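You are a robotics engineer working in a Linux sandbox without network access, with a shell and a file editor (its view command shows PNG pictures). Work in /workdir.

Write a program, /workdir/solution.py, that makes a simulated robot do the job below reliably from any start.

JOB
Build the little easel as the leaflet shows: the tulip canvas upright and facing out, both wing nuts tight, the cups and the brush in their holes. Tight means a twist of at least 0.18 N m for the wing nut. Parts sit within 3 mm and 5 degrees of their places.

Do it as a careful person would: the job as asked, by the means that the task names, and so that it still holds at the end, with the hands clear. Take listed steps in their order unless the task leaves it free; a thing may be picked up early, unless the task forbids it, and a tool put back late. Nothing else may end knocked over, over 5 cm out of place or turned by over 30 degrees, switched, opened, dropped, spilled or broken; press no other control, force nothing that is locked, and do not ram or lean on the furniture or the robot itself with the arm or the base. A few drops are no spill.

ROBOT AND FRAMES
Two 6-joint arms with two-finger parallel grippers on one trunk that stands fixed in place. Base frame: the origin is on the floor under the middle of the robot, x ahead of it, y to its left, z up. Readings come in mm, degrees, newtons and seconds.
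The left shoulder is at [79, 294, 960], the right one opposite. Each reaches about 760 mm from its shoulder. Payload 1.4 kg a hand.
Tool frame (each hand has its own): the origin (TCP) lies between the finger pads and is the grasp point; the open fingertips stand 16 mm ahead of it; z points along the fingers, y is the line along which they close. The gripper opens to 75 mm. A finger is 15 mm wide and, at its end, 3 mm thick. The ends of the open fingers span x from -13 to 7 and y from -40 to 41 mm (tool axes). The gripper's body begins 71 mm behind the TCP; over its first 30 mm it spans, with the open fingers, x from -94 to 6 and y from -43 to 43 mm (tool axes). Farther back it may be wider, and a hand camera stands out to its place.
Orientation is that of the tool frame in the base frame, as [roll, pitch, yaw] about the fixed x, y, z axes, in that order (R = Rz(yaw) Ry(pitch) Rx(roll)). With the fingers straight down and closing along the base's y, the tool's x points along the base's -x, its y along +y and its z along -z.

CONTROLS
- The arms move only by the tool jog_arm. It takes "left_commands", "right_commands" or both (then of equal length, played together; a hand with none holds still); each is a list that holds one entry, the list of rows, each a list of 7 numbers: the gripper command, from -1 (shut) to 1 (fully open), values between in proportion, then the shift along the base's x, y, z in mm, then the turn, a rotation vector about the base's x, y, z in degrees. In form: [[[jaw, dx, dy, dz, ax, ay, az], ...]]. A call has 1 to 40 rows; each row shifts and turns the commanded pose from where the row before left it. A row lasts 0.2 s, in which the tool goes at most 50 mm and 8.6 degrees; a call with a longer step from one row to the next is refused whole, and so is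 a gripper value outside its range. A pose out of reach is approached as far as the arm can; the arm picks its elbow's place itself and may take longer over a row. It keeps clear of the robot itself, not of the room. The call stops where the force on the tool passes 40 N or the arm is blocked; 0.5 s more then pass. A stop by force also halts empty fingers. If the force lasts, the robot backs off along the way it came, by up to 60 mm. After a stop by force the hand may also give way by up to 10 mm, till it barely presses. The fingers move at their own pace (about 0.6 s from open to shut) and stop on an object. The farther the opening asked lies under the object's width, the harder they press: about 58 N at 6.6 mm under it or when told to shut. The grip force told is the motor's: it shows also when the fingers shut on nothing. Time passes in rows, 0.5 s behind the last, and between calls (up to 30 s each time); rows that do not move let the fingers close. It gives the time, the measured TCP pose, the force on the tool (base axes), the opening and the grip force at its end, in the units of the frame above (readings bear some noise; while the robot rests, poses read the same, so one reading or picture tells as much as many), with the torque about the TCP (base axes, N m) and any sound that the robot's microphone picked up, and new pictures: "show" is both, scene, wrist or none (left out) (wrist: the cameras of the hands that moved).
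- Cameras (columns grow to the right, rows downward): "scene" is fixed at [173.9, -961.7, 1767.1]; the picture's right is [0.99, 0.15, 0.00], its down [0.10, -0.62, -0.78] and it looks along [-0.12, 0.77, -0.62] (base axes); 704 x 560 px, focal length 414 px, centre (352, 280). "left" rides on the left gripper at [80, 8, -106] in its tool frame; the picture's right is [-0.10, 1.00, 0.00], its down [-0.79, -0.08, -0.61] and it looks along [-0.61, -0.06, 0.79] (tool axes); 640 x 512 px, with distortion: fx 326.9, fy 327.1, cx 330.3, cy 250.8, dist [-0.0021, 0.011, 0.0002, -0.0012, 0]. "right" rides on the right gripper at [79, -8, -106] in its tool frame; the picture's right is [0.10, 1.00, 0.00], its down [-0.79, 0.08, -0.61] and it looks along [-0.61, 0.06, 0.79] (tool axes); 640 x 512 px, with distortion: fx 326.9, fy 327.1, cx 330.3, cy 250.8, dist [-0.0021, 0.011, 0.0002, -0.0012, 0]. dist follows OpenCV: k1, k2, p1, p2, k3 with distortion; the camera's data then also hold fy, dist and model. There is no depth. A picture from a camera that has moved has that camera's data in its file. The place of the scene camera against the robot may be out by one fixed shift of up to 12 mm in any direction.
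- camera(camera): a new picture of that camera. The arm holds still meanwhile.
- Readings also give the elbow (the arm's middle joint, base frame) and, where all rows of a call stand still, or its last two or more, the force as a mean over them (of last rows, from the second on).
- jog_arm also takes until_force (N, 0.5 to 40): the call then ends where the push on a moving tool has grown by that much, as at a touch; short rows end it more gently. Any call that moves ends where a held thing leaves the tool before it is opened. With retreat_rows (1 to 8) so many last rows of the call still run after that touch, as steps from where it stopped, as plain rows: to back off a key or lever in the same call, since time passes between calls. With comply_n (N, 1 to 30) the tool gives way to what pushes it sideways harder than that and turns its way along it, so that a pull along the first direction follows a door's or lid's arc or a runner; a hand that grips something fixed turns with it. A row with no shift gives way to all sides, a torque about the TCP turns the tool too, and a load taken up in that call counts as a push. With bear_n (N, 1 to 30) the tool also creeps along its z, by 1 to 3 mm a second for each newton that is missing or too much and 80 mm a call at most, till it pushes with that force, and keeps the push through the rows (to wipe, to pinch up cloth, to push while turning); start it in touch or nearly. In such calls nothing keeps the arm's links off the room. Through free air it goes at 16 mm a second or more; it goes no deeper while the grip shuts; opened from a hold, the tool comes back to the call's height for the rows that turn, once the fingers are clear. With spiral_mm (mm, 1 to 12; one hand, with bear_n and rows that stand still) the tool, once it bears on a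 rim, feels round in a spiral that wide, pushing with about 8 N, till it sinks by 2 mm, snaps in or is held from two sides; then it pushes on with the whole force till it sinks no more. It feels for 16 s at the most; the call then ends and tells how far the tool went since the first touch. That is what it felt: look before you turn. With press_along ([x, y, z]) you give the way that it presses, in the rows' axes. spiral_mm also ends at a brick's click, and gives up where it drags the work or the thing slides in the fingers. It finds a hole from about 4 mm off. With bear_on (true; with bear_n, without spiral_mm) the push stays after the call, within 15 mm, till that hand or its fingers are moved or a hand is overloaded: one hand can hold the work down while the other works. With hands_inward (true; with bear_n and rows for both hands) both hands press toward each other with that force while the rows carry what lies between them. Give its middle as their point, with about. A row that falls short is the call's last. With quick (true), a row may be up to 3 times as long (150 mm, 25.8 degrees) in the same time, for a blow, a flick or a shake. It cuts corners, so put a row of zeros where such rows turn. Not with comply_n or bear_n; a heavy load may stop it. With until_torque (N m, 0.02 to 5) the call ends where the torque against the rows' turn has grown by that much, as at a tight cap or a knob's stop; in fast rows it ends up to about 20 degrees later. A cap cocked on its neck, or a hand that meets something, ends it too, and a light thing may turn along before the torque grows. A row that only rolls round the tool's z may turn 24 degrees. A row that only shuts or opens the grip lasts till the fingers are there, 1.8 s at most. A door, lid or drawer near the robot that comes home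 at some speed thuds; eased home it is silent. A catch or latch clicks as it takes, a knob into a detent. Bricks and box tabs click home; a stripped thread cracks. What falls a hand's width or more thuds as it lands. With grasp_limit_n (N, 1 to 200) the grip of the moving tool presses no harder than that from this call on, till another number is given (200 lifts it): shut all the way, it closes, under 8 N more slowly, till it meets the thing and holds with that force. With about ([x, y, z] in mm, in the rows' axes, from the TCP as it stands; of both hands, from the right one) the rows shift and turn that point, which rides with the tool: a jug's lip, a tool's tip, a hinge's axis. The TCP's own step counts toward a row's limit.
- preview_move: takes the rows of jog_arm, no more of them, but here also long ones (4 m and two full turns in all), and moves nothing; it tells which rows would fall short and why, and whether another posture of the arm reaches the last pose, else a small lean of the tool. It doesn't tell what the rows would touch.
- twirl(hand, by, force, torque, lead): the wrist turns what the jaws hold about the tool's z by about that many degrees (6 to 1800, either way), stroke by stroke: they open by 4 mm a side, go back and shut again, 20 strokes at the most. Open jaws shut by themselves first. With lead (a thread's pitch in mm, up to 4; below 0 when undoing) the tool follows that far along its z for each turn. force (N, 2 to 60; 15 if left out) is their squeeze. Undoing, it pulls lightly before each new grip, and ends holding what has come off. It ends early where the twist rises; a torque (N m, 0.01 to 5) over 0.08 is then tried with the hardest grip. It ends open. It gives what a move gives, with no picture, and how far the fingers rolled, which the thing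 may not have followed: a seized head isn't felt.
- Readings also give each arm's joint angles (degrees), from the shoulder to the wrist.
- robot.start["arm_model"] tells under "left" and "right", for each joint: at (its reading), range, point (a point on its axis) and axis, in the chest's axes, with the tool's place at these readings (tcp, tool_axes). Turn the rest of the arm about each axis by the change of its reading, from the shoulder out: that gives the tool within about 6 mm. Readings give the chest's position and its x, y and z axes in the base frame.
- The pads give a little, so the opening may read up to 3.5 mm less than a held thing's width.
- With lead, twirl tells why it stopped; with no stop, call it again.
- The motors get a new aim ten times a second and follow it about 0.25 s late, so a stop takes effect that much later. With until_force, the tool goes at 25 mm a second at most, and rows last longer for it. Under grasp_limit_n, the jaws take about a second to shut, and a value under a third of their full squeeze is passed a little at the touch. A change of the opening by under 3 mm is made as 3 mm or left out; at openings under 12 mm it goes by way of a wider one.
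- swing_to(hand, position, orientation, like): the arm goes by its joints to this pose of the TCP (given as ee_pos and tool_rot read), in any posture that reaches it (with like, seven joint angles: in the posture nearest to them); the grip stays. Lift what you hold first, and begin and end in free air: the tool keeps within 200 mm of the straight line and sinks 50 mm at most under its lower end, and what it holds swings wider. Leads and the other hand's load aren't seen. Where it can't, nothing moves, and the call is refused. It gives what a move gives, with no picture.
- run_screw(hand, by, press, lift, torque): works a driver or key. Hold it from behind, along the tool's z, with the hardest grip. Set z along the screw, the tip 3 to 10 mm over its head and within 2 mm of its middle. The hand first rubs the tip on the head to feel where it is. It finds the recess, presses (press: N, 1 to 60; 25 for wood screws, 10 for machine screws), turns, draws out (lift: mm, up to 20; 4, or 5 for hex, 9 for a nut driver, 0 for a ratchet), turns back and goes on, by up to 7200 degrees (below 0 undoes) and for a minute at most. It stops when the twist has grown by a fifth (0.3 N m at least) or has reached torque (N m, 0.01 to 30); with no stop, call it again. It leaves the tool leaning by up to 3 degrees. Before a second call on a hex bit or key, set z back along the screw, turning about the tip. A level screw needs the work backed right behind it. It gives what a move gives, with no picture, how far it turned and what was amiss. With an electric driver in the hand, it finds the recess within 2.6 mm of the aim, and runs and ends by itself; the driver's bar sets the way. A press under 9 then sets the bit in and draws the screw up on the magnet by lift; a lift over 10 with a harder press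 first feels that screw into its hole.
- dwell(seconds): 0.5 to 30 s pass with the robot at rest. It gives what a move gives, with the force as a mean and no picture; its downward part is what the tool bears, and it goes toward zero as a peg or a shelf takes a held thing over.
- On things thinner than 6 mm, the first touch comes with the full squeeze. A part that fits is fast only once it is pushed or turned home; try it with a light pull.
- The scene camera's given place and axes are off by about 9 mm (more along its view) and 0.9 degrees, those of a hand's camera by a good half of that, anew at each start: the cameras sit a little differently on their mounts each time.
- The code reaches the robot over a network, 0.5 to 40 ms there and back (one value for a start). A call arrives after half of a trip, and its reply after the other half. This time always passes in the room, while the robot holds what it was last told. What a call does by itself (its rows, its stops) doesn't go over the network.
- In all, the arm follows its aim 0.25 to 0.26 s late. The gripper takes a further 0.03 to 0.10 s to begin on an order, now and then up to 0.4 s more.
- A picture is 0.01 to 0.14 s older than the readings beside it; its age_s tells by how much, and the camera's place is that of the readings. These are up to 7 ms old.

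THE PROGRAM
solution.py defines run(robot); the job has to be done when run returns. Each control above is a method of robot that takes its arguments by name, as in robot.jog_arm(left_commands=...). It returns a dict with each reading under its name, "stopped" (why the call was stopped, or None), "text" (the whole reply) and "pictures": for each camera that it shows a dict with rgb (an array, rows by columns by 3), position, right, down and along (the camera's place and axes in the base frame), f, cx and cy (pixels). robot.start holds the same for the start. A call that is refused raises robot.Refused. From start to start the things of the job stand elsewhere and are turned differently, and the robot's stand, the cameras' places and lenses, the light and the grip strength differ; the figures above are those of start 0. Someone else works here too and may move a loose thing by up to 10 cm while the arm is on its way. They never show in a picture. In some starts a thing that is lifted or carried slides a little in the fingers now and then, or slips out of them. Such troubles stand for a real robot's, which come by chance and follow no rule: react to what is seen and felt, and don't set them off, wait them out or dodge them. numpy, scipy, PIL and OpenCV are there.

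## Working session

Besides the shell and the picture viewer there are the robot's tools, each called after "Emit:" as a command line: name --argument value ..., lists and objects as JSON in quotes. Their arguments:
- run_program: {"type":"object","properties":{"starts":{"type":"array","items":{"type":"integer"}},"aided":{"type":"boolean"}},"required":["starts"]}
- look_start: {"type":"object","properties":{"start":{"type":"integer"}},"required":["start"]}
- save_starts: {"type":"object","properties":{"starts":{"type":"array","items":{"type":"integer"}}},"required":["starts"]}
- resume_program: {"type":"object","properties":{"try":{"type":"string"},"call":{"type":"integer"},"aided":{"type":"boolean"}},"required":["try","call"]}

Start 0 reads:
time: 0.0
left_ee_pos: [345.4, 191.0, 964.0]
left_tool_rot: [-179.7, 0.0, -179.9]
left_force: [0.2, 0.1, 0.2]
left_ft_torque: [0.03, -0.01, 0.03]
left_opening: 75.0
left_gripper_force: 0.0
left_joint angles: [18.2, 16.4, 0.0, 89.4, 74.1, 89.7, 18.2]
left_elbow: [150.1, 271.1, 1213.1]
right_ee_pos: [263.3, -461.5, 991.6]
right_tool_rot: [-179.2, -0.1, 179.9]
right_force: [0.0, -0.6, 0.5]
right_ft_torque: [-0.01, 0.01, 0.02]
right_opening: 75.0
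right_gripper_force: 0.0
right_joint angles: [-32.7, 4.8, 0.0, 97.0, 77.9, 90.8, -32.7]
right_elbow: [95.0, -323.0, 1223.1]
chest position: [0.2, -0.0, 959.8]
chest axes: [[1.0, 0.0, 0.0], [0.0, 1.0, 0.0], [0.0, 0.0, 1.0]]
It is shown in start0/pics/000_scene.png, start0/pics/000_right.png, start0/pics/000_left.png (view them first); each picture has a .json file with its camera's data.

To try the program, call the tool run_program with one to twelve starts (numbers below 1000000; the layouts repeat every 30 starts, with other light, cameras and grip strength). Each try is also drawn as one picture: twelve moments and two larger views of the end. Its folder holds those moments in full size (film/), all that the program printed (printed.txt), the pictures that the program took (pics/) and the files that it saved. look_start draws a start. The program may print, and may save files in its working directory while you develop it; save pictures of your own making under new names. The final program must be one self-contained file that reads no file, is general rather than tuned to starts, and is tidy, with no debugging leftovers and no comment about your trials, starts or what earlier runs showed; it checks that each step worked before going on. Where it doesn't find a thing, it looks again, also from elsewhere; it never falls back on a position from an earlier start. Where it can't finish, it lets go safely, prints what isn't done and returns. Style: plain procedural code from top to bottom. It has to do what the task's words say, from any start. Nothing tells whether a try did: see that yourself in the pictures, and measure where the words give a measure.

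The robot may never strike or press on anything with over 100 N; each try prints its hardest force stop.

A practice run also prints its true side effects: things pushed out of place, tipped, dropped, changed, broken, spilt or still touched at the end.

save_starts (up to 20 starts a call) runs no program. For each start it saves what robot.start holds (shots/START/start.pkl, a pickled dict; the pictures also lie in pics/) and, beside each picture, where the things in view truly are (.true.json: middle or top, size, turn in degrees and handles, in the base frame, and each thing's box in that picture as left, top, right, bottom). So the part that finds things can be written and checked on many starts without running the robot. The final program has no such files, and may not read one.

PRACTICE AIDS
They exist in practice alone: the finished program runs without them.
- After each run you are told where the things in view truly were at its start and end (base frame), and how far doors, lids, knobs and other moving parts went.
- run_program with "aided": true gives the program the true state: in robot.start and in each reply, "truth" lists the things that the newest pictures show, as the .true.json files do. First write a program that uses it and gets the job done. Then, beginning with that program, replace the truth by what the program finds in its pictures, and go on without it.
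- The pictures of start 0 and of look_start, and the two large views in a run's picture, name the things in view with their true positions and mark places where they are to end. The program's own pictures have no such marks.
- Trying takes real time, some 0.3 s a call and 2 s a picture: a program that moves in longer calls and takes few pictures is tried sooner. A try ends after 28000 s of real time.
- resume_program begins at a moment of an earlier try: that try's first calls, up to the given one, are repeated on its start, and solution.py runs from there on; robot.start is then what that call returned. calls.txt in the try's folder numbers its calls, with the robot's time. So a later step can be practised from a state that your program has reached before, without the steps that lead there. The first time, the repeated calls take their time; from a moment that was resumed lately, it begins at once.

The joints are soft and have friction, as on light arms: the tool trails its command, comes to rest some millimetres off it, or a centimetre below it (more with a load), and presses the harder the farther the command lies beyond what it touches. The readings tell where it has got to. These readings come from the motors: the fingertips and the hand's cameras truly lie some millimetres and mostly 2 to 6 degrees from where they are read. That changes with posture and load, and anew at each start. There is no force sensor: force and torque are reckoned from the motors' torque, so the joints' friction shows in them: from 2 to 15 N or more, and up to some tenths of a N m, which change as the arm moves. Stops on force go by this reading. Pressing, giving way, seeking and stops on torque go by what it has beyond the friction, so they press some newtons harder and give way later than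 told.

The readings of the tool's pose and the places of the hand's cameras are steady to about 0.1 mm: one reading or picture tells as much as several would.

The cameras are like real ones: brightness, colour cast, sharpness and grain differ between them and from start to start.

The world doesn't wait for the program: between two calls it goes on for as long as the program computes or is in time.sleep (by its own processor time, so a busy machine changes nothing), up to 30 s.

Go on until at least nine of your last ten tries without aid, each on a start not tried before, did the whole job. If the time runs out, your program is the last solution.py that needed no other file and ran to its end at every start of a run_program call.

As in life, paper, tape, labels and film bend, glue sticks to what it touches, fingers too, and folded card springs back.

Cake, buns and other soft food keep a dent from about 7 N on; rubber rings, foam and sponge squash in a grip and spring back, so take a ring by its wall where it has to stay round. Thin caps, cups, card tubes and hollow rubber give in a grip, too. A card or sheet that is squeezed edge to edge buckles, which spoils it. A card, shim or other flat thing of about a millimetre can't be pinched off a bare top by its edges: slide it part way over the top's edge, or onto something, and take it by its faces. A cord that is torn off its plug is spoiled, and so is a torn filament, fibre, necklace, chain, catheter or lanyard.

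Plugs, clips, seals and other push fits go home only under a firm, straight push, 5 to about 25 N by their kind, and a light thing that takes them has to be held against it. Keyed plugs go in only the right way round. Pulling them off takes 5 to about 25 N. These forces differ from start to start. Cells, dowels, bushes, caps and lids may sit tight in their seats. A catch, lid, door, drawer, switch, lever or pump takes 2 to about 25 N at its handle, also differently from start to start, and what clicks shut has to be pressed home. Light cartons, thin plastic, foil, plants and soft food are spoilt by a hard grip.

```bash
cd /workdir; ls -laR . | head -100; nproc; free -g; python3 -c "import cv2, scipy, numpy; print(cv2.__version__, scipy.__version__, numpy.__version__)"
```

```text
.:
total 16
drwxr-xr-x  4 agent agent 4096 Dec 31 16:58 .
drwxr-xr-x 22 root  root  4096 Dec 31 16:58 ..
drwxr-xr-x  2 agent agent 4096 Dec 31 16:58 pics
drwxr-xr-x  3 agent agent 4096 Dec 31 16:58 start0

./pics:
total 8
drwxr-xr-x 2 agent agent 4096 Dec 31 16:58 .
drwxr-xr-x 4 agent agent 4096 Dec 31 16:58 ..

./start0:
total 12
drwxr-xr-x 3 agent agent 4096 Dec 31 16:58 .
drwxr-xr-x 4 agent agent 4096 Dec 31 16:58 ..
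drwxr-xr-x 2 agent agent 4096 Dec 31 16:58 pics

./start0/pics:
total 1460
drwxr-xr-x 2 agent agent   4096 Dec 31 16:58 .
drwxr-xr-x 3 agent agent   4096 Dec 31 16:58 ..
-rw-r--r-- 1 agent agent    273 Jan  1  1970 000_left.json
-rw-r--r-- 1 agent agent 450158 Jan  1  1970 000_left.png
-rw-r--r-- 1 agent agent    276 Jan  1  1970 000_right.json
-rw-r--r-- 1 agent agent 392241 Jan  1  1970 000_right.png
-rw-r--r-- 1 agent agent    193 Jan  1  1970 000_scene.json
-rw-r--r-- 1 agent agent 627406 Jan  1  1970 000_scene.png
2
               total        used        free      shared  buff/cache   available
Mem:               3           0           3           0           0           3
Swap:              0           0           0
4.12.0 1.16.1 2.3.5
```

View /workdir/start0/pics/000_scene.png

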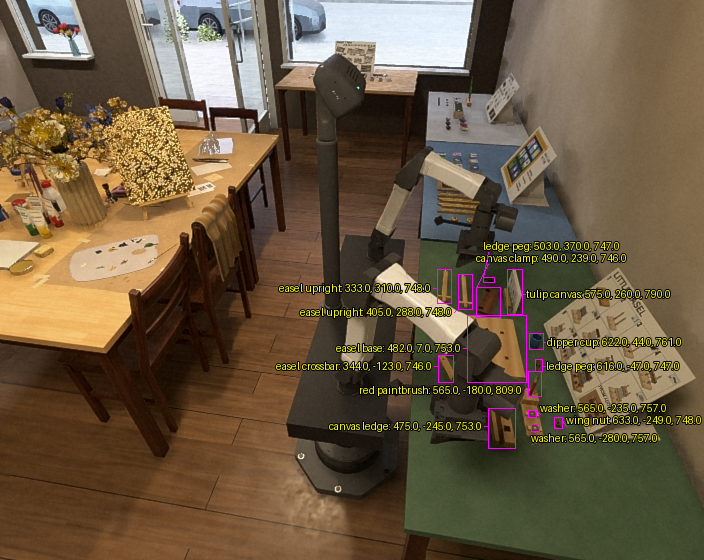

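View /workdir/start0/pics/000_right.png

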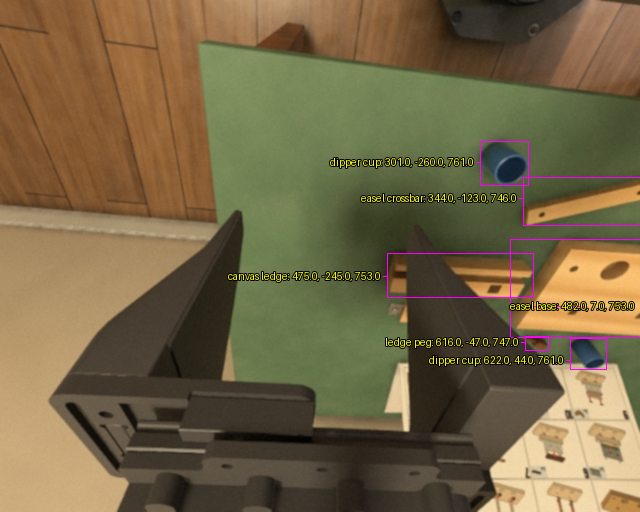

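View /workdir/start0/pics/000_left.png

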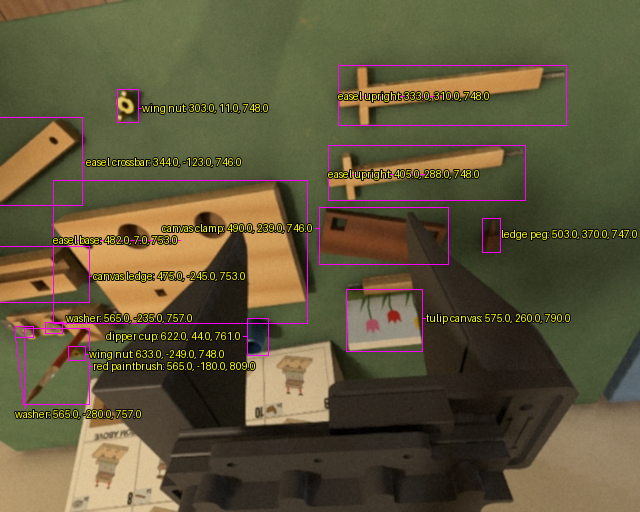

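Emit:
save_starts --starts '[0,1,2,3,4,5,6,7,8,9,10,11,12,13,14,15,16,17,18,19]'

```text
shots/0: start.pkl, pics/000_scene.true.json, pics/000_right.true.json, pics/000_left.true.json
shots/1: start.pkl, pics/000_scene.true.json, pics/000_right.true.json, pics/000_left.true.json
shots/2: start.pkl, pics/000_scene.true.json, pics/000_right.true.json, pics/000_left.true.json
shots/3: start.pkl, pics/000_scene.true.json, pics/000_right.true.json, pics/000_left.true.json
shots/4: start.pkl, pics/000_scene.true.json, pics/000_right.true.json, pics/000_left.true.json
shots/5: start.pkl, pics/000_scene.true.json, pics/000_right.true.json, pics/000_left.true.json
shots/6: start.pkl, pics/000_scene.true.json, pics/000_right.true.json, pics/000_left.true.json
shots/7: start.pkl, pics/000_scene.true.json, pics/000_right.true.json, pics/000_left.true.json
shots/8: start.pkl, pics/000_scene.true.json, pics/000_right.true.json, pics/000_left.true.json
shots/9: start.pkl, pics/000_scene.true.json, pics/000_right.true.json, pics/000_left.true.json
shots/10: start.pkl, pics/000_scene.true.json, pics/000_right.true.json, pics/000_left.true.json
shots/11: start.pkl, pics/000_scene.true.json, pics/000_right.true.json, pics/000_left.true.json
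shots/12: start.pkl, pics/000_scene.true.json, pics/000_right.true.json, pics/000_left.true.json
shots/13: start.pkl, pics/000_scene.true.json, pics/000_right.true.json, pics/000_left.true.json
shots/14: start.pkl, pics/000_scene.true.json, pics/000_right.true.json, pics/000_left.true.json
shots/15: start.pkl, pics/000_scene.true.json, pics/000_right.true.json, pics/000_left.true.json
shots/16: start.pkl, pics/000_scene.true.json, pics/000_right.true.json, pics/000_left.true.json
shots/17: start.pkl, pics/000_scene.true.json, pics/000_right.true.json, pics/000_left.true.json
shots/18: start.pkl, pics/000_scene.true.json, pics/000_right.true.json, pics/000_left.true.json
shots/19: start.pkl, pics/000_scene.true.json, pics/000_right.true.json, pics/000_left.true.json
```

```bash
cd /workdir; cat start0/pics/*.json; ls -R shots | head -30
```

```text
{"position": [266.7, 199.2, 1070.8], "right": [0.0965, 0.9953, -0.0049], "down": [0.7867, -0.0732, 0.613], "along": [0.6099, -0.0629, -0.79], "f": 326.9, "cx": 330.3, "cy": 250.8, "fy": 327.1, "dist": [-0.0021, 0.011, 0.0002, -0.0012, 0], "model": "radial", "age_s": 0.042}{"position": [183.5, -469.5, 1097.9], "right": [-0.0961, 0.9953, -0.0138], "down": [0.7883, 0.0845, 0.6095], "along": [0.6078, 0.0477, -0.7927], "f": 326.9, "cx": 330.3, "cy": 250.8, "fy": 327.1, "dist": [-0.0021, 0.011, 0.0002, -0.0012, 0], "model": "radial", "age_s": 0.054}{"position": [173.9, -961.7, 1767.1], "right": [0.9881, 0.1537, 0.0], "down": [0.096, -0.6173, -0.7808], "along": [-0.12, 0.7716, -0.6247], "f": 414.3, "cx": 352.0, "cy": 280.0, "age_s": 0.063}shots:
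0
1
10
11
12
13
14
15
16
17
18
19
2
3
4
5
6
7
8
9

shots/0:
pics
start.pkl

shots/0/pics:
000_left.json
000_left.png
000_left.true.json
```

Emit:
save_starts --starts '[20,21,22,23,24,25,26,27,28,29]'

```text
shots/20: start.pkl, pics/000_scene.true.json, pics/000_right.true.json, pics/000_left.true.json
shots/21: start.pkl, pics/000_scene.true.json, pics/000_right.true.json, pics/000_left.true.json
shots/22: start.pkl, pics/000_scene.true.json, pics/000_right.true.json, pics/000_left.true.json
shots/23: start.pkl, pics/000_scene.true.json, pics/000_right.true.json, pics/000_left.true.json
shots/24: start.pkl, pics/000_scene.true.json, pics/000_right.true.json, pics/000_left.true.json
shots/25: start.pkl, pics/000_scene.true.json, pics/000_right.true.json, pics/000_left.true.json
shots/26: start.pkl, pics/000_scene.true.json, pics/000_right.true.json, pics/000_left.true.json
shots/27: start.pkl, pics/000_scene.true.json, pics/000_right.true.json, pics/000_left.true.json
shots/28: start.pkl, pics/000_scene.true.json, pics/000_right.true.json, pics/000_left.true.json
shots/29: start.pkl, pics/000_scene.true.json, pics/000_right.true.json, pics/000_left.true.json
```

```bash
cd /workdir; cat shots/0/pics/*.true.json; python3 -c "
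import pickle
s=pickle.load(open('shots/0/start.pkl','rb'))
for k,v in s.items():
    if k=='pictures':
        for c,p in v.items(): print(c,{a:b for a,b in p.items() if a!='rgb'})
    else: print(k,':',v)
"
```

```text
{"time_s": 0.0, "things": [{"name": "easel base", "centre": [482.0, 7.0, 753.0], "size": [250.0, 160.0, 26.0], "yaw": -89.0, "tilt": 0, "foot_top_z": [740.0, 766.0], "box": [53, 180, 307, 323]}, {"name": "canvas ledge", "centre": [475.0, -245.0, 753.0], "size": [190.0, 51.0, 26.0], "yaw": -88.0, "tilt": 0, "foot_top_z": [740.0, 766.0], "box": [-1, 246, 89, 302]}, {"name": "tulip canvas", "centre": [575.0, 260.0, 790.0], "size": [150.0, 12.0, 90.0], "yaw": -90.0, "tilt": 0, "foot_top_z": [745.0, 835.0], "box": [346, 289, 422, 351]}, {"name": "canvas clamp", "centre": [490.0, 239.0, 746.0], "size": [144.0, 56.0, 12.0], "yaw": 73.0, "tilt": 0, "foot_top_z": [740.0, 752.0], "box": [319, 207, 448, 264]}, {"name": "easel crossbar", "centre": [344.0, -123.0, 746.0], "size": [144.0, 22.0, 12.0], "yaw": -68.0, "tilt": 0, "foot_top_z": [740.0, 752.0], "box": [-2, 117, 82, 205]}, {"name": "red paintbrush", "centre": [565.0, -180.0, 809.0], "size": [10.0, 10.0, 130.0], "yaw": -90.0, "tilt": 0, "foot_top_z": [744.0, 874.0], "box": [24, 328, 89, 404]}, {"name": "easel upright", "centre": [405.0, 288.0, 748.0], "size": [16.0, 48.0, 201.0], "yaw": 90.0, "tilt": 90, "foot_top_z": [740.0, 756.0], "box": [328, 145, 525, 200]}, {"name": "ledge peg", "centre": [503.0, 370.0, 747.0], "size": [14.0, 42.0, 14.0], "yaw": 92.0, "tilt": 0, "foot_top_z": [740.0, 754.0], "box": [482, 218, 500, 252]}, {"name": "washer", "centre": [565.0, -235.0, 757.0], "size": [20.0, 20.0, 2.0], "yaw": -90.0, "tilt": 0, "foot_top_z": [756.0, 758.0], "box": [45, 322, 62, 333]}, {"name": "dipper cup",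 "centre": [622.0, 44.0, 761.0], "size": [33.0, 33.0, 42.0], "yaw": -170.0, "tilt": 0, "foot_top_z": [740.0, 782.0], "box": [247, 318, 268, 355]}, {"name": "easel upright", "centre": [333.0, 310.0, 748.0], "size": [16.0, 48.0, 201.0], "yaw": 87.0, "tilt": 90, "foot_top_z": [740.0, 756.0], "box": [338, 65, 566, 125]}, {"name": "ledge peg", "centre": [616.0, -47.0, 747.0], "size": [14.0, 42.0, 14.0], "yaw": 160.0, "tilt": 0, "foot_top_z": [740.0, 754.0]}, {"name": "washer", "centre": [565.0, -280.0, 757.0], "size": [20.0, 20.0, 2.0], "yaw": -90.0, "tilt": 0, "foot_top_z": [756.0, 758.0], "box": [15, 326, 33, 337]}, {"name": "dipper cup", "centre": [301.0, -260.0, 761.0], "size": [33.0, 33.0, 42.0], "yaw": 176.0, "tilt": 0, "foot_top_z": [740.0, 782.0]}, {"name": "wing nut", "centre": [303.0, 11.0, 748.0], "size": [30.0, 14.0, 16.0], "yaw": 142.0, "tilt": 0, "foot_top_z": [740.0, 756.0], "box": [117, 89, 138, 122]}, {"name": "wing nut", "centre": [633.0, -249.0, 748.0], "size": [30.0, 14.0, 16.0], "yaw": -74.0, "tilt": 0, "foot_top_z": [740.0, 756.0], "box": [68, 346, 85, 360]}]}{"time_s": 0.0, "things": [{"name": "easel base", "centre": [482.0, 7.0, 753.0], "size": [250.0, 160.0, 26.0], "yaw": -89.0, "tilt": 0, "foot_top_z": [740.0, 766.0], "box": [510, 239, 659, 337]}, {"name": "canvas ledge", "centre": [475.0, -245.0, 753.0], "size": [190.0, 51.0, 26.0], "yaw": -88.0, "tilt": 0, "foot_top_z": [740.0, 766.0], "box": [387, 253, 533, 297]}, {"name": "tulip canvas", "centre": [575.0, 260.0, 790.0], "size": [150.0, 12.0, 90.0], "yaw": -90.0, "tilt": 0, "foot_top_z": [745.0, 835.0]}, {"name": "canvas clamp", "centre": [490.0, 239.0, 746.0], "size": [144.0, 56.0, 12.0], "yaw": 73.0, "tilt": 0, "foot_top_z": [740.0, 752.0]}, {"name": "easel crossbar", "centre": [344.0, -123.0, 746.0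], "size": [144.0, 22.0, 12.0], "yaw": -68.0, "tilt": 0, "foot_top_z": [740.0, 752.0], "box": [523, 177, 659, 225]}, {"name": "red paintbrush", "centre": [565.0, -180.0, 809.0], "size": [10.0, 10.0, 130.0], "yaw": -90.0, "tilt": 0, "foot_top_z": [744.0, 874.0]}, {"name": "easel upright", "centre": [405.0, 288.0, 748.0], "size": [16.0, 48.0, 201.0], "yaw": 90.0, "tilt": 90, "foot_top_z": [740.0, 756.0]}, {"name": "ledge peg", "centre": [503.0, 370.0, 747.0], "size": [14.0, 42.0, 14.0], "yaw": 92.0, "tilt": 0, "foot_top_z": [740.0, 754.0]}, {"name": "washer", "centre": [565.0, -235.0, 757.0], "size": [20.0, 20.0, 2.0], "yaw": -90.0, "tilt": 0, "foot_top_z": [756.0, 758.0]}, {"name": "dipper cup", "centre": [622.0, 44.0, 761.0], "size": [33.0, 33.0, 42.0], "yaw": -170.0, "tilt": 0, "foot_top_z": [740.0, 782.0], "box": [570, 338, 606, 369]}, {"name": "easel upright", "centre": [333.0, 310.0, 748.0], "size": [16.0, 48.0, 201.0], "yaw": 87.0, "tilt": 90, "foot_top_z": [740.0, 756.0]}, {"name": "ledge peg", "centre": [616.0, -47.0, 747.0], "size": [14.0, 42.0, 14.0], "yaw": 160.0, "tilt": 0, "foot_top_z": [740.0, 754.0], "box": [525, 336, 548, 350]}, {"name": "washer", "centre": [565.0, -280.0, 757.0], "size": [20.0, 20.0, 2.0], "yaw": -90.0, "tilt": 0, "foot_top_z": [756.0, 758.0]}, {"name": "dipper cup", "centre": [301.0, -260.0, 761.0], "size": [33.0, 33.0, 42.0], "yaw": 176.0, "tilt": 0, "foot_top_z": [740.0, 782.0], "box": [480, 141, 528, 185]}, {"name": "wing nut", "centre": [303.0, 11.0, 748.0], "size": [30.0, 14.0, 16.0], "yaw": 142.0, "tilt": 0, "foot_top_z": [740.0, 756.0]}, {"name": "wing nut", "centre": [633.0, -249.0, 748.0], "size": [30.0, 14.0, 16.0], "yaw": -74.0, "tilt": 0, "foot_top_z": [740.0, 756.0]}]}{"time_s": 0.0, "things": [{"name": "easel base", "centre":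 [482.0, 7.0, 753.0], "size": [250.0, 160.0, 26.0], "yaw": -89.0, "tilt": 0, "foot_top_z": [740.0, 766.0], "box": [467, 315, 526, 382]}, {"name": "canvas ledge", "centre": [475.0, -245.0, 753.0], "size": [190.0, 51.0, 26.0], "yaw": -88.0, "tilt": 0, "foot_top_z": [740.0, 766.0], "box": [488, 408, 515, 448]}, {"name": "tulip canvas", "centre": [575.0, 260.0, 790.0], "size": [150.0, 12.0, 90.0], "yaw": -90.0, "tilt": 0, "foot_top_z": [745.0, 835.0], "box": [507, 269, 522, 314]}, {"name": "canvas clamp", "centre": [490.0, 239.0, 746.0], "size": [144.0, 56.0, 12.0], "yaw": 73.0, "tilt": 0, "foot_top_z": [740.0, 752.0], "box": [476, 287, 500, 317]}, {"name": "easel crossbar", "centre": [344.0, -123.0, 746.0], "size": [144.0, 22.0, 12.0], "yaw": -68.0, "tilt": 0, "foot_top_z": [740.0, 752.0], "box": [438, 355, 453, 382]}, {"name": "red paintbrush", "centre": [565.0, -180.0, 809.0], "size": [10.0, 10.0, 130.0], "yaw": -90.0, "tilt": 0, "foot_top_z": [744.0, 874.0], "box": [528, 371, 541, 396]}, {"name": "easel upright", "centre": [405.0, 288.0, 748.0], "size": [16.0, 48.0, 201.0], "yaw": 90.0, "tilt": 90, "foot_top_z": [740.0, 756.0], "box": [458, 274, 472, 309]}, {"name": "ledge peg", "centre": [503.0, 370.0, 747.0], "size": [14.0, 42.0, 14.0], "yaw": 92.0, "tilt": 0, "foot_top_z": [740.0, 754.0], "box": [483, 277, 494, 282]}, {"name": "washer", "centre": [565.0, -235.0, 757.0], "size": [20.0, 20.0, 2.0], "yaw": -90.0, "tilt": 0, "foot_top_z": [756.0, 758.0], "box": [528, 410, 536, 417]}, {"name": "dipper cup", "centre": [622.0, 44.0, 761.0], "size": [33.0, 33.0, 42.0], "yaw": -170.0, "tilt": 0, "foot_top_z": [740.0, 782.0], "box": [529, 333, 543, 349]}, {"name": "easel upright", "centre": [333.0, 310.0, 748.0], "size": [16.0, 48.0, 201.0], "yaw": 87.0, "tilt": 90, "foot_top_z":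 [740.0, 756.0], "box": [437, 269, 451, 303]}, {"name": "ledge peg", "centre": [616.0, -47.0, 747.0], "size": [14.0, 42.0, 14.0], "yaw": 160.0, "tilt": 0, "foot_top_z": [740.0, 754.0], "box": [535, 359, 542, 371]}, {"name": "washer", "centre": [565.0, -280.0, 757.0], "size": [20.0, 20.0, 2.0], "yaw": -90.0, "tilt": 0, "foot_top_z": [756.0, 758.0], "box": [531, 424, 539, 431]}, {"name": "dipper cup", "centre": [301.0, -260.0, 761.0], "size": [33.0, 33.0, 42.0], "yaw": 176.0, "tilt": 0, "foot_top_z": [740.0, 782.0]}, {"name": "wing nut", "centre": [303.0, 11.0, 748.0], "size": [30.0, 14.0, 16.0], "yaw": 142.0, "tilt": 0, "foot_top_z": [740.0, 756.0]}, {"name": "wing nut", "centre": [633.0, -249.0, 748.0], "size": [30.0, 14.0, 16.0], "yaw": -74.0, "tilt": 0, "foot_top_z": [740.0, 756.0], "box": [554, 417, 562, 428]}]}stopped : None
text : time: 0.0
left_ee_pos: [345.4, 191.0, 964.0]
left_tool_rot: [-179.7, 0.0, -179.9]
left_force: [0.2, 0.1, 0.2]
left_ft_torque: [0.03, -0.01, 0.03]
left_opening: 75.0
left_gripper_force: 0.0
left_joint angles: [18.2, 16.4, 0.0, 89.4, 74.1, 89.7, 18.2]
left_elbow: [150.1, 271.1, 1213.1]
right_ee_pos: [263.3, -461.5, 991.6]
right_tool_rot: [-179.2, -0.1, 179.9]
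right_force: [0.0, -0.6, 0.5]
right_ft_torque: [-0.01, 0.01, 0.02]
right_opening: 75.0
right_gripper_force: 0.0
right_joint angles: [-32.7, 4.8, 0.0, 97.0, 77.9, 90.8, -32.7]
right_elbow: [95.0, -323.0, 1223.1]
chest position: [0.2, -0.0, 959.8]
chest axes: [[1.0, 0.0, 0.0], [0.0, 1.0, 0.0], [0.0, 0.0, 1.0]]
time : 0.0
left_ee_pos : [345.4, 191.0, 964.0]
left_tool_rot : [-179.7, 0.0, -179.9]
left_force : [0.2, 0.1, 0.2]
left_ft_torque : [0.03, -0.01, 0.03]
left_opening : 75.0
left_gripper_force : 0.0
left_joint angles : [18.2, 16.4, 0.0, 89.4, 74.1, 89.7, 18.2]
left_elbow : [150.1, 271.1, 1213.1]
right_ee_pos : [263.3, -461.5, 991.6]
right_tool_rot : [-179.2, -0.1, 179.9]
right_force : [0.0, -0.6, 0.5]
right_ft_torque : [-0.01, 0.01, 0.02]
right_opening : 75.0
right_gripper_force : 0.0
right_joint angles : [-32.7, 4.8, 0.0, 97.0, 77.9, 90.8, -32.7]
right_elbow : [95.0, -323.0, 1223.1]
chest position : [0.2, -0.0, 959.8]
chest axes : [[1.0, 0.0, 0.0], [0.0, 1.0, 0.0], [0.0, 0.0, 1.0]]
scene {'position': array([ 173.9, -961.7, 1767.1]), 'right': array([0.9881, 0.1537, 0.    ]), 'down': array([ 0.096 , -0.6173, -0.7808]), 'along': array([-0.12  ,  0.7716, -0.6247]), 'f': 414.3, 'cx': 352.0, 'cy': 280.0, 'age_s': 0.063}
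right {'position': array([ 183.5, -469.5, 1097.9]), 'right': array([-0.0961,  0.9953, -0.0138]), 'down': array([0.7883, 0.0845, 0.6095]), 'along': array([ 0.6078,  0.0477, -0.7927]), 'f': 326.9, 'cx': 330.3, 'cy': 250.8, 'fy': 327.1, 'dist': array([-0.0021,  0.011 ,  0.0002, -0.0012,  0.    ]), 'model': 'radial', 'age_s': 0.054}
left {'position': array([ 266.7,  199.2, 1070.8]), 'right': array([ 0.0965,  0.9953, -0.0049]), 'down': array([ 0.7867, -0.0732,  0.613 ]), 'along': array([ 0.6099, -0.0629, -0.79  ]), 'f': 326.9, 'cx': 330.3, 'cy': 250.8, 'fy': 327.1, 'dist': array([-0.0021,  0.011 ,  0.0002, -0.0012,  0.    ]), 'model': 'radial', 'age_s': 0.042}
arm_model : {'left': {'at': [18.16, 16.38, 0.0, 89.43, 74.1, 89.72, 18.23], 'range': [[-148.0, 173.0], [-88.0, 118.0], [0.0, 0.0], [2.0, 175.0], [-88.0, 88.0], [2.0, 178.0], [-118.0, 118.0]], 'point': [[60.0, 300.0, -40.9], [79.0, 293.7, 0.0], [79.0, 293.7, 0.0], [149.7, 270.5, 253.3], [389.2, 192.0, 244.3], [426.9, 179.6, 170.3], [389.4, 191.8, 135.0]], 'axis': [[0.0, 0.0, -1.0], [0.3117, 0.9502, 0.0], [0.0, 0.0, 0.0], [0.3117, 0.9502, 0.0], [0.3117, 0.9502, 0.0], [0.9502, -0.3117, 0.0016], [0.0, 0.0052, 1.0]], 'slides': [False, False, False, False, False, False, False], 'tcp': [345.4, 191.0, 4.0], 'tool_axes': [[-1.0, -0.0011, 0.0], [-0.0011, 1.0, -0.0052], [0.0, -0.0052, -1.0]]}, 'right': {'at': [-32.75, 4.8, 0.0, 97.0, 77.89, 90.76, -32.67], 'range': [[-148.0, 173.0], [-88.0, 118.0], [0.0, 0.0], [2.0, 175.0], [-88.0, 88.0], [2.0, 178.0], [-118.0, 118.0]], 'point': [[60.0, -300.0, -40.9], [76.8, -310.8, 0.0], [76.8, -310.8, 0.0], [95.4, -322.7, 263.1], [307.4, -459.1, 271.7], [341.0, -480.7, 197.9], [307.7, -459.8, 162.4]], 'axis': [[0.0, 0.0, 1.0], [0.5409, 0.8411, 0.0], [0.0, 0.0, 0.0], [0.5409, 0.8411, 0.0], [0.5409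, 0.8411, 0.0], [-0.8411, 0.5409, -0.0055], [-0.0026, -0.0142, -0.9999]], 'slides': [False, False, False, False, False, False, False], 'tcp': [263.3, -461.6, 31.6], 'tool_axes': [[-1.0, 0.0014, 0.0026], [0.0013, 0.9999, -0.0142], [-0.0026, -0.0142, -0.9999]]}}
```

```bash
cd /workdir; python3 -c "
import json
for s in range(30):
    t=json.load(open(f'shots/{s}/pics/000_scene.true.json'))['things']
    print('---',s, len(t))
    if s<30:
      for x in sorted(t,key=lambda x:x['name']): print('  ',x['name'],[int(v) for v in x['centre']],x['size'] if s<2 else '',x['yaw'],x['tilt'], end=';')
      print()
"
```

```text
--- 0 16
   canvas clamp [490, 239, 746] [144.0, 56.0, 12.0] 73.0 0;   canvas ledge [475, -245, 753] [190.0, 51.0, 26.0] -88.0 0;   dipper cup [622, 44, 761] [33.0, 33.0, 42.0] -170.0 0;   dipper cup [301, -260, 761] [33.0, 33.0, 42.0] 176.0 0;   easel base [482, 7, 753] [250.0, 160.0, 26.0] -89.0 0;   easel crossbar [344, -123, 746] [144.0, 22.0, 12.0] -68.0 0;   easel upright [405, 288, 748] [16.0, 48.0, 201.0] 90.0 90;   easel upright [333, 310, 748] [16.0, 48.0, 201.0] 87.0 90;   ledge peg [503, 370, 747] [14.0, 42.0, 14.0] 92.0 0;   ledge peg [616, -47, 747] [14.0, 42.0, 14.0] 160.0 0;   red paintbrush [565, -180, 809] [10.0, 10.0, 130.0] -90.0 0;   tulip canvas [575, 260, 790] [150.0, 12.0, 90.0] -90.0 0;   washer [565, -235, 757] [20.0, 20.0, 2.0] -90.0 0;   washer [565, -280, 757] [20.0, 20.0, 2.0] -90.0 0;   wing nut [303, 11, 748] [30.0, 14.0, 16.0] 142.0 0;   wing nut [633, -249, 748] [30.0, 14.0, 16.0] -74.0 0;
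--- 1 16
   canvas clamp [490, 205, 746] [144.0, 56.0, 12.0] -83.0 0;   canvas ledge [621, -210, 753] [190.0, 51.0, 26.0] -91.0 0;   dipper cup [286, -122, 761] [33.0, 33.0, 42.0] 134.0 0;   dipper cup [515, -495, 761] [33.0, 33.0, 42.0] 116.0 0;   easel base [446, -69, 753] [250.0, 160.0, 26.0] 96.0 0;   easel crossbar [376, -322, 746] [144.0, 22.0, 12.0] -61.0 0;   easel upright [407, 208, 748] [16.0, 48.0, 201.0] 89.0 90;   easel upright [325, 215, 748] [16.0, 48.0, 201.0] 93.0 90;   ledge peg [266, 76, 747] [14.0, 42.0, 14.0] -21.0 0;   ledge peg [574, 21, 747] [14.0, 42.0, 14.0] -171.0 0;   red paintbrush [565, -280, 809] [10.0, 10.0, 130.0] -90.0 0;   tulip canvas [575, 160, 790] [150.0, 12.0, 90.0] -90.0 0;   washer [565, -335, 757] [20.0, 20.0, 2.0] -90.0 0;   washer [565, -380, 757] [20.0, 20.0, 2.0] -90.0 0;   wing nut [312, 18, 748] [30.0, 14.0, 16.0] -118.0 0;   wing nut [288, -273, 748] [30.0, 14.0, 16.0] -94.0 0;
--- 2 16
   canvas clamp [466, 399, 746]  -97.0 0;   canvas ledge [424, -215, 753]  100.0 0;   dipper cup [302, -261, 761]  36.0 0;   easel base [481, 126, 753]  -96.0 0;   easel crossbar [299, -39, 746]  96.0 0;   easel upright [350, 413, 748]  92.0 90;   easel upright [247, 428, 748]  97.0 90;   leaflet [707, 182, 873]  -91.0 0;   ledge peg [321, 227, 747]  -172.0 0;   ledge peg [352, -31, 747]  -35.0 0;   red paintbrush [515, -80, 809]  -90.0 0;   tulip canvas [525, 360, 790]  -90.0 0;   washer [515, -135, 757]  -90.0 0;   washer [515, -180, 757]  -90.0 0;   wing nut [325, -195, 748]  15.0 0;   wing nut [603, -105, 748]  -168.0 0;
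--- 3 16
   canvas clamp [593, 126, 746]  76.0 0;   canvas ledge [437, -279, 753]  79.0 0;   dipper cup [279, -216, 761]  87.0 0;   dipper cup [350, -314, 761]  113.0 0;   easel base [443, -30, 753]  -92.0 0;   easel crossbar [580, -169, 746]  -71.0 0;   easel upright [347, 257, 748]  94.0 90;   easel upright [249, 245, 748]  89.0 90;   ledge peg [445, 149, 747]  -40.0 0;   ledge peg [596, -57, 747]  -142.0 0;   red paintbrush [515, -230, 809]  -90.0 0;   tulip canvas [525, 210, 790]  -90.0 0;   washer [515, -285, 757]  -90.0 0;   washer [515, -330, 757]  -90.0 0;   wing nut [275, -273, 748]  11.0 0;   wing nut [323, 77, 748]  -180.0 0;
--- 4 16
   canvas clamp [501, 309, 746]  -70.0 0;   canvas ledge [477, -227, 753]  -84.0 0;   dipper cup [632, -301, 761]  -129.0 0;   dipper cup [337, -303, 761]  111.0 0;   easel base [488, 27, 753]  -89.0 0;   easel crossbar [337, -176, 746]  16.0 0;   easel upright [402, 289, 748]  94.0 90;   easel upright [299, 178, 748]  102.0 90;   ledge peg [305, -79, 747]  93.0 0;   ledge peg [638, 48, 747]  -147.0 0;   red paintbrush [565, -180, 809]  -90.0 0;   tulip canvas [575, 260, 790]  -90.0 0;   washer [565, -235, 757]  -90.0 0;   washer [567, -278, 757]  -85.0 0;   wing nut [641, -127, 748]  127.0 0;   wing nut [314, 10, 748]  -101.0 0;
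--- 5 16
   canvas clamp [384, 415, 746]  -88.0 0;   canvas ledge [390, -211, 753]  95.0 0;   dipper cup [201, 190, 761]  -31.0 0;   dipper cup [539, -142, 761]  -98.0 0;   easel base [423, 169, 753]  -91.0 0;   easel crossbar [249, -235, 746]  -14.0 0;   easel upright [294, 431, 748]  92.0 90;   easel upright [177, 420, 748]  91.0 90;   ledge peg [277, 245, 747]  -64.0 0;   ledge peg [231, 44, 747]  92.0 0;   red paintbrush [465, -30, 809]  -90.0 0;   tulip canvas [475, 410, 790]  -90.0 0;   washer [458, -87, 757]  -87.0 0;   washer [465, -130, 757]  -90.0 0;   wing nut [536, -18, 748]  127.0 0;   wing nut [278, -153, 748]  22.0 0;
--- 6 16
   canvas clamp [455, 313, 746]  -92.0 0;   canvas ledge [439, -254, 753]  -86.0 0;   dipper cup [380, -104, 761]  -5.0 0;   dipper cup [324, -163, 761]  -52.0 0;   easel base [534, -3, 753]  93.0 0;   easel crossbar [318, -361, 746]  129.0 0;   easel upright [372, 305, 748]  96.0 90;   easel upright [287, 279, 748]  88.0 90;   ledge peg [356, 15, 747]  179.0 0;   ledge peg [244, -47, 747]  -172.0 0;   red paintbrush [515, -180, 809]  -90.0 0;   tulip canvas [525, 260, 790]  -90.0 0;   washer [512, -237, 757]  -91.0 0;   washer [515, -280, 757]  -90.0 0;   wing nut [353, 164, 748]  147.0 0;   wing nut [401, 12, 748]  -73.0 0;
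--- 7 16
   canvas clamp [447, 290, 746]  -101.0 0;   canvas ledge [448, -232, 753]  -88.0 0;   dipper cup [327, -392, 761]  -169.0 0;   dipper cup [391, -393, 761]  119.0 0;   easel base [464, 17, 753]  -93.0 0;   easel crossbar [378, -230, 746]  -97.0 0;   easel upright [363, 266, 748]  90.0 90;   easel upright [243, 271, 748]  82.0 90;   ledge peg [224, 92, 747]  -125.0 0;   ledge peg [262, -147, 747]  -157.0 0;   red paintbrush [515, -180, 809]  -90.0 0;   tulip canvas [525, 260, 790]  -90.0 0;   washer [515, -235, 757]  -90.0 0;   washer [515, -280, 757]  -90.0 0;   wing nut [322, -28, 748]  109.0 0;   wing nut [310, -216, 748]  -80.0 0;
--- 8 16
   canvas clamp [497, 245, 746]  -84.0 0;   canvas ledge [440, -260, 753]  -17.0 0;   dipper cup [309, -113, 761]  134.0 0;   dipper cup [454, -420, 761]  -73.0 0;   easel base [519, -6, 753]  11.0 0;   easel crossbar [708, -353, 746]  79.0 0;   easel upright [415, 229, 748]  86.0 90;   easel upright [307, 161, 748]  72.0 90;   ledge peg [343, -25, 747]  84.0 0;   ledge peg [300, -222, 747]  -98.0 0;   red paintbrush [565, -180, 809]  -90.0 0;   tulip canvas [575, 260, 790]  -90.0 0;   washer [565, -235, 757]  -90.0 0;   washer [565, -280, 757]  -90.0 0;   wing nut [364, -142, 748]  9.0 0;   wing nut [422, -141, 748]  -122.0 0;
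--- 9 16
   canvas clamp [489, 226, 746]  -83.0 0;   canvas ledge [500, -322, 753]  89.0 0;   dipper cup [359, -327, 761]  1.0 0;   dipper cup [287, -105, 761]  -135.0 0;   easel base [504, -12, 753]  -90.0 0;   easel crossbar [672, -325, 746]  -40.0 0;   easel upright [408, 249, 748]  87.0 90;   easel upright [282, 252, 748]  87.0 90;   ledge peg [382, -2, 747]  156.0 0;   ledge peg [337, 90, 747]  174.0 0;   red paintbrush [565, -180, 809]  -90.0 0;   tulip canvas [575, 260, 790]  -90.0 0;   washer [573, -236, 757]  -92.0 0;   washer [565, -281, 757]  -95.0 0;   wing nut [314, -161, 748]  109.0 0;   wing nut [625, 11, 748]  -120.0 0;
--- 10 16
   canvas clamp [380, 350, 746]  89.0 0;   canvas ledge [441, -352, 753]  15.0 0;   dipper cup [322, -221, 761]  -3.0 0;   dipper cup [537, -236, 761]  31.0 0;   easel base [471, 70, 753]  -86.0 0;   easel crossbar [269, -129, 746]  -24.0 0;   easel upright [305, 338, 748]  90.0 90;   easel upright [230, 369, 748]  85.0 90;   leaflet [699, 94, 873]  -86.0 0;   ledge peg [339, 66, 747]  -1.0 0;   ledge peg [272, 63, 747]  132.0 0;   red paintbrush [465, -130, 809]  -90.0 0;   tulip canvas [475, 310, 790]  -90.0 0;   washer [474, -187, 757]  -87.0 0;   washer [465, -230, 757]  -90.0 0;   wing nut [194, 53, 748]  -7.0 0;
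--- 11 16
   canvas clamp [386, 338, 746]  -97.0 0;   canvas ledge [377, -185, 753]  -94.0 0;   dipper cup [272, -202, 761]  39.0 0;   dipper cup [205, -281, 761]  -68.0 0;   easel base [390, 70, 753]  -90.0 0;   easel crossbar [529, 9, 746]  -112.0 0;   easel upright [294, 318, 748]  88.0 90;   easel upright [200, 340, 748]  96.0 90;   ledge peg [203, 190, 747]  90.0 0;   ledge peg [236, -38, 747]  107.0 0;   red paintbrush [465, -130, 809]  -90.0 0;   tulip canvas [475, 310, 790]  -90.0 0;   washer [454, -183, 757]  -93.0 0;   washer [465, -230, 757]  -90.0 0;   wing nut [273, 43, 748]  -148.0 0;   wing nut [538, 120, 748]  76.0 0;
--- 12 16
   canvas clamp [425, 306, 746]  -88.0 0;   canvas ledge [453, -378, 753]  -170.0 0;   dipper cup [224, -307, 761]  78.0 0;   dipper cup [309, -138, 761]  -17.0 0;   easel base [442, 33, 753]  -95.0 0;   easel crossbar [387, -197, 746]  -70.0 0;   easel upright [355, 288, 748]  90.0 90;   easel upright [259, 248, 748]  87.0 90;   ledge peg [604, 104, 747]  -9.0 0;   ledge peg [593, -50, 747]  120.0 0;   red paintbrush [515, -180, 809]  -90.0 0;   tulip canvas [525, 260, 790]  -90.0 0;   washer [515, -235, 757]  -90.0 0;   washer [515, -280, 757]  -90.0 0;   wing nut [276, -245, 748]  26.0 0;   wing nut [218, 48, 748]  23.0 0;
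--- 13 16
   canvas clamp [492, 360, 746]  101.0 0;   canvas ledge [427, -325, 753]  127.0 0;   dipper cup [638, -128, 761]  -177.0 0;   dipper cup [278, -281, 761]  -32.0 0;   easel base [466, 40, 753]  -90.0 0;   easel crossbar [349, -130, 746]  12.0 0;   easel upright [399, 320, 748]  91.0 90;   easel upright [311, 236, 748]  92.0 90;   ledge peg [338, 88, 747]  -90.0 0;   ledge peg [630, -1, 747]  -17.0 0;   red paintbrush [565, -180, 809]  -90.0 0;   tulip canvas [575, 260, 790]  -90.0 0;   washer [555, -237, 757]  -92.0 0;   washer [565, -280, 757]  -90.0 0;   wing nut [630, 77, 748]  89.0 0;   wing nut [345, 0, 748]  53.0 0;
--- 14 16
   canvas clamp [445, 211, 746]  -93.0 0;   canvas ledge [453, -332, 753]  -90.0 0;   dipper cup [324, -128, 761]  56.0 0;   dipper cup [431, -471, 761]  26.0 0;   easel base [451, -48, 753]  -90.0 0;   easel crossbar [315, -281, 746]  -85.0 0;   easel upright [365, 224, 748]  94.0 90;   easel upright [269, 270, 748]  89.0 90;   ledge peg [605, 94, 747]  -128.0 0;   ledge peg [224, -39, 747]  -155.0 0;   red paintbrush [515, -230, 809]  -90.0 0;   tulip canvas [525, 210, 790]  -90.0 0;   washer [505, -286, 757]  -97.0 0;   washer [515, -330, 757]  -90.0 0;   wing nut [241, 104, 748]  29.0 0;   wing nut [297, -16, 748]  -62.0 0;
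--- 15 16
   canvas clamp [437, 377, 746]  87.0 0;   canvas ledge [438, -138, 753]  -96.0 0;   dipper cup [271, -116, 761]  -108.0 0;   dipper cup [601, -222, 761]  170.0 0;   easel base [440, 120, 753]  -90.0 0;   easel crossbar [278, -228, 746]  -152.0 0;   easel upright [354, 381, 748]  94.0 90;   easel upright [252, 355, 748]  73.0 90;   ledge peg [288, 31, 747]  47.0 0;   ledge peg [569, 63, 747]  107.0 0;   red paintbrush [515, -80, 809]  -90.0 0;   tulip canvas [525, 360, 790]  -90.0 0;   washer [515, -135, 757]  -90.0 0;   washer [515, -180, 757]  -90.0 0;   wing nut [267, 120, 748]  157.0 0;   wing nut [368, -312, 748]  39.0 0;
--- 16 12
   canvas clamp [439, 402, 746]  95.0 0;   canvas ledge [440, -204, 753]  -89.0 0;   dipper cup [328, -142, 761]  149.0 0;   dipper cup [591, -67, 761]  18.0 0;   easel base [452, 66, 753]  -176.0 0;   easel crossbar [306, -304, 746]  77.0 0;   easel upright [359, 389, 748]  94.0 90;   easel upright [238, 334, 748]  86.0 90;   ledge peg [480, 202, 747]  90.0 0;   red paintbrush [515, -130, 809]  -90.0 0;   tulip canvas [525, 310, 790]  -90.0 0;   wing nut [280, 119, 748]  -165.0 0;
--- 17 14
   canvas clamp [379, 80, 746]  -90.0 0;   canvas ledge [397, -537, 753]  83.0 0;   dipper cup [323, -337, 761]  -106.0 0;   dipper cup [205, -138, 761]  172.0 0;   easel base [368, -155, 753]  -90.0 0;   easel crossbar [291, -459, 746]  78.0 0;   easel upright [300, 97, 748]  86.0 90;   easel upright [186, 52, 748]  92.0 90;   ledge peg [240, -267, 747]  65.0 0;   red paintbrush [465, -380, 809]  -90.0 0;   tulip canvas [475, 60, 790]  -90.0 0;   washer [465, -480, 757]  -90.0 0;   wing nut [228, -353, 748]  -76.0 0;   wing nut [487, -124, 748]  -170.0 0;
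--- 18 16
   canvas clamp [545, 193, 746]  -85.0 0;   canvas ledge [503, -327, 753]  -62.0 0;   dipper cup [387, -177, 761]  -58.0 0;   dipper cup [388, -404, 761]  -11.0 0;   easel base [566, -47, 753]  88.0 0;   easel crossbar [408, -32, 746]  120.0 0;   easel upright [463, 242, 748]  93.0 90;   easel upright [337, 228, 748]  98.0 90;   ledge peg [317, 15, 747]  -7.0 0;   ledge peg [464, 114, 747]  -92.0 0;   red paintbrush [615, -230, 809]  -90.0 0;   tulip canvas [625, 210, 790]  -90.0 0;   washer [615, -285, 757]  -90.0 0;   washer [615, -330, 757]  -90.0 0;   wing nut [406, -259, 748]  119.0 0;   wing nut [340, 95, 748]  -150.0 0;
--- 19 16
   canvas clamp [436, 405, 746]  -96.0 0;   canvas ledge [555, -254, 753]  9.0 0;   dipper cup [410, -122, 761]  -85.0 0;   dipper cup [279, -246, 761]  80.0 0;   easel base [476, 111, 753]  -90.0 0;   easel crossbar [386, -240, 746]  -114.0 0;   easel upright [346, 380, 748]  93.0 90;   easel upright [236, 332, 748]  86.0 90;   ledge peg [418, -48, 747]  75.0 0;   ledge peg [301, 183, 747]  -98.0 0;   red paintbrush [515, -80, 809]  -90.0 0;   tulip canvas [525, 360, 790]  -90.0 0;   washer [506, -134, 757]  -97.0 0;   washer [515, -180, 757]  -90.0 0;   wing nut [214, 128, 748]  -74.0 0;   wing nut [343, 43, 748]  -84.0 0;
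--- 20 16
   canvas clamp [496, 145, 746]  -83.0 0;   canvas ledge [675, -395, 753]  77.0 0;   dipper cup [318, -119, 761]  117.0 0;   dipper cup [506, -478, 761]  34.0 0;   easel base [514, -88, 753]  -94.0 0;   easel crossbar [402, -301, 746]  -55.0 0;   easel upright [408, 234, 748]  95.0 90;   easel upright [311, 216, 748]  98.0 90;   ledge peg [651, 133, 747]  157.0 0;   ledge peg [382, -132, 747]  -52.0 0;   red paintbrush [565, -280, 809]  -90.0 0;   tulip canvas [575, 160, 790]  -90.0 0;   washer [560, -333, 757]  -90.0 0;   washer [565, -380, 757]  -90.0 0;   wing nut [640, -92, 748]  -83.0 0;   wing nut [413, -450, 748]  -165.0 0;
--- 21 15
   canvas clamp [450, 248, 746]  -101.0 0;   canvas ledge [428, -295, 753]  -92.0 0;   dipper cup [345, -240, 761]  -60.0 0;   dipper cup [573, -227, 761]  -75.0 0;   easel base [440, -35, 753]  84.0 0;   easel crossbar [287, -425, 746]  -138.0 0;   easel upright [348, 248, 748]  95.0 90;   easel upright [230, 233, 748]  92.0 90;   ledge peg [303, 106, 747]  153.0 0;   ledge peg [290, -174, 747]  51.0 0;   red paintbrush [515, -230, 809]  -90.0 0;   tulip canvas [525, 210, 790]  -90.0 0;   washer [515, -285, 757]  -90.0 0;   wing nut [239, -120, 748]  -133.0 0;   wing nut [311, 7, 748]  47.0 0;
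--- 22 16
   canvas clamp [549, 300, 746]  85.0 0;   canvas ledge [577, -470, 753]  0.0 0;   dipper cup [473, -18, 761]  109.0 0;   dipper cup [371, -374, 761]  153.0 0;   easel base [605, -15, 753]  89.0 0;   easel crossbar [380, -223, 746]  155.0 0;   easel upright [449, 219, 748]  91.0 90;   easel upright [350, 254, 748]  97.0 90;   ledge peg [459, 49, 747]  22.0 0;   ledge peg [475, -136, 747]  1.0 0;   red paintbrush [615, -230, 809]  -90.0 0;   tulip canvas [625, 210, 790]  -90.0 0;   washer [615, -284, 757]  -94.0 0;   washer [615, -330, 757]  -90.0 0;   wing nut [516, -282, 748]  17.0 0;   wing nut [346, -39, 748]  -101.0 0;
--- 23 12
   canvas clamp [387, 348, 746]  -85.0 0;   canvas ledge [403, -341, 753]  91.0 0;   dipper cup [520, -79, 761]  22.0 0;   dipper cup [274, -393, 761]  113.0 0;   easel base [390, 20, 753]  -90.0 0;   easel crossbar [265, -240, 746]  -97.0 0;   easel upright [299, 295, 748]  89.0 90;   leaflet [664, 32, 873]  -92.0 0;   ledge peg [402, 195, 747]  -142.0 0;   red paintbrush [465, -180, 809]  -90.0 0;   tulip canvas [475, 260, 790]  -90.0 0;   wing nut [280, 19, 748]  -83.0 0;
--- 24 16
   canvas clamp [450, 120, 746]  -95.0 0;   canvas ledge [439, -522, 753]  75.0 0;   dipper cup [466, -224, 761]  -36.0 0;   dipper cup [261, -145, 761]  -8.0 0;   easel base [431, -74, 753]  179.0 0;   easel crossbar [304, -448, 746]  -72.0 0;   easel upright [358, 162, 748]  82.0 90;   easel upright [249, 170, 748]  84.0 90;   ledge peg [621, 71, 747]  -87.0 0;   ledge peg [221, -76, 747]  -162.0 0;   red paintbrush [515, -330, 809]  -90.0 0;   tulip canvas [525, 110, 790]  -90.0 0;   washer [515, -385, 757]  -90.0 0;   washer [515, -430, 757]  -90.0 0;   wing nut [334, -214, 748]  -128.0 0;   wing nut [268, -54, 748]  70.0 0;
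--- 25 16
   canvas clamp [487, 289, 746]  -77.0 0;   canvas ledge [460, -294, 753]  -104.0 0;   dipper cup [314, -226, 761]  80.0 0;   dipper cup [400, -454, 761]  -121.0 0;   easel base [497, -25, 753]  -93.0 0;   easel crossbar [615, -430, 746]  -96.0 0;   easel upright [397, 225, 748]  94.0 90;   easel upright [320, 270, 748]  90.0 90;   ledge peg [359, 0, 747]  -122.0 0;   ledge peg [340, 112, 747]  172.0 0;   red paintbrush [565, -230, 809]  -90.0 0;   tulip canvas [575, 210, 790]  -90.0 0;   washer [558, -285, 757]  -94.0 0;   washer [565, -330, 757]  -90.0 0;   wing nut [625, -120, 748]  60.0 0;   wing nut [272, -49, 748]  156.0 0;
--- 26 16
   canvas clamp [556, 104, 746]  -93.0 0;   canvas ledge [511, -548, 753]  158.0 0;   dipper cup [323, -128, 761]  -16.0 0;   dipper cup [334, -478, 761]  153.0 0;   easel base [551, -193, 753]  -7.0 0;   easel crossbar [475, -347, 746]  -13.0 0;   easel upright [467, 137, 748]  81.0 90;   easel upright [351, 165, 748]  101.0 90;   ledge peg [407, -42, 747]  33.0 0;   ledge peg [353, -204, 747]  57.0 0;   red paintbrush [615, -330, 809]  -90.0 0;   tulip canvas [625, 110, 790]  -90.0 0;   washer [615, -385, 757]  -90.0 0;   washer [615, -430, 757]  -90.0 0;   wing nut [479, -66, 748]  -157.0 0;   wing nut [570, -417, 748]  107.0 0;
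--- 27 16
   canvas clamp [401, 410, 746]  83.0 0;   canvas ledge [374, -136, 753]  -87.0 0;   dipper cup [480, -210, 761]  -27.0 0;   dipper cup [254, 190, 761]  28.0 0;   easel base [427, 226, 753]  5.0 0;   easel crossbar [531, -32, 746]  -93.0 0;   easel upright [305, 438, 748]  90.0 90;   easel upright [203, 477, 748]  85.0 90;   ledge peg [202, 140, 747]  -95.0 0;   ledge peg [263, -52, 747]  103.0 0;   red paintbrush [465, -30, 809]  -90.0 0;   tulip canvas [475, 410, 790]  -90.0 0;   washer [475, -84, 757]  -87.0 0;   washer [465, -130, 757]  -90.0 0;   wing nut [342, 87, 748]  -79.0 0;   wing nut [286, -238, 748]  64.0 0;
--- 28 16
   canvas clamp [383, 451, 746]  -93.0 0;   canvas ledge [374, -158, 753]  -90.0 0;   dipper cup [304, -215, 761]  -165.0 0;   dipper cup [214, -180, 761]  -79.0 0;   easel base [408, 125, 753]  -92.0 0;   easel crossbar [223, -58, 746]  -81.0 0;   easel upright [300, 385, 748]  86.0 90;   easel upright [187, 381, 748]  89.0 90;   leaflet [672, 211, 873]  -89.0 0;   ledge peg [219, 211, 747]  -126.0 0;   ledge peg [191, 57, 747]  6.0 0;   red paintbrush [465, -80, 809]  -90.0 0;   tulip canvas [475, 360, 790]  -90.0 0;   washer [465, -135, 757]  -90.0 0;   wing nut [532, 199, 748]  -43.0 0;   wing nut [284, 166, 748]  -64.0 0;
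--- 29 15
   canvas clamp [714, 356, 746]  94.0 0;   canvas ledge [499, -288, 753]  160.0 0;   dipper cup [298, -182, 761]  155.0 0;   dipper cup [637, 49, 761]  -82.0 0;   easel base [490, 120, 753]  -90.0 0;   easel crossbar [426, -103, 746]  -156.0 0;   easel upright [433, 435, 748]  93.0 90;   easel upright [307, 338, 748]  88.0 90;   ledge peg [496, 367, 747]  12.0 0;   ledge peg [300, -2, 747]  -9.0 0;   red paintbrush [565, -80, 809]  -90.0 0;   tulip canvas [575, 360, 790]  -90.0 0;   washer [565, -135, 757]  -90.0 0;   washer [565, -180, 757]  -90.0 0;   wing nut [369, 152, 748]  -19.0 0;
```

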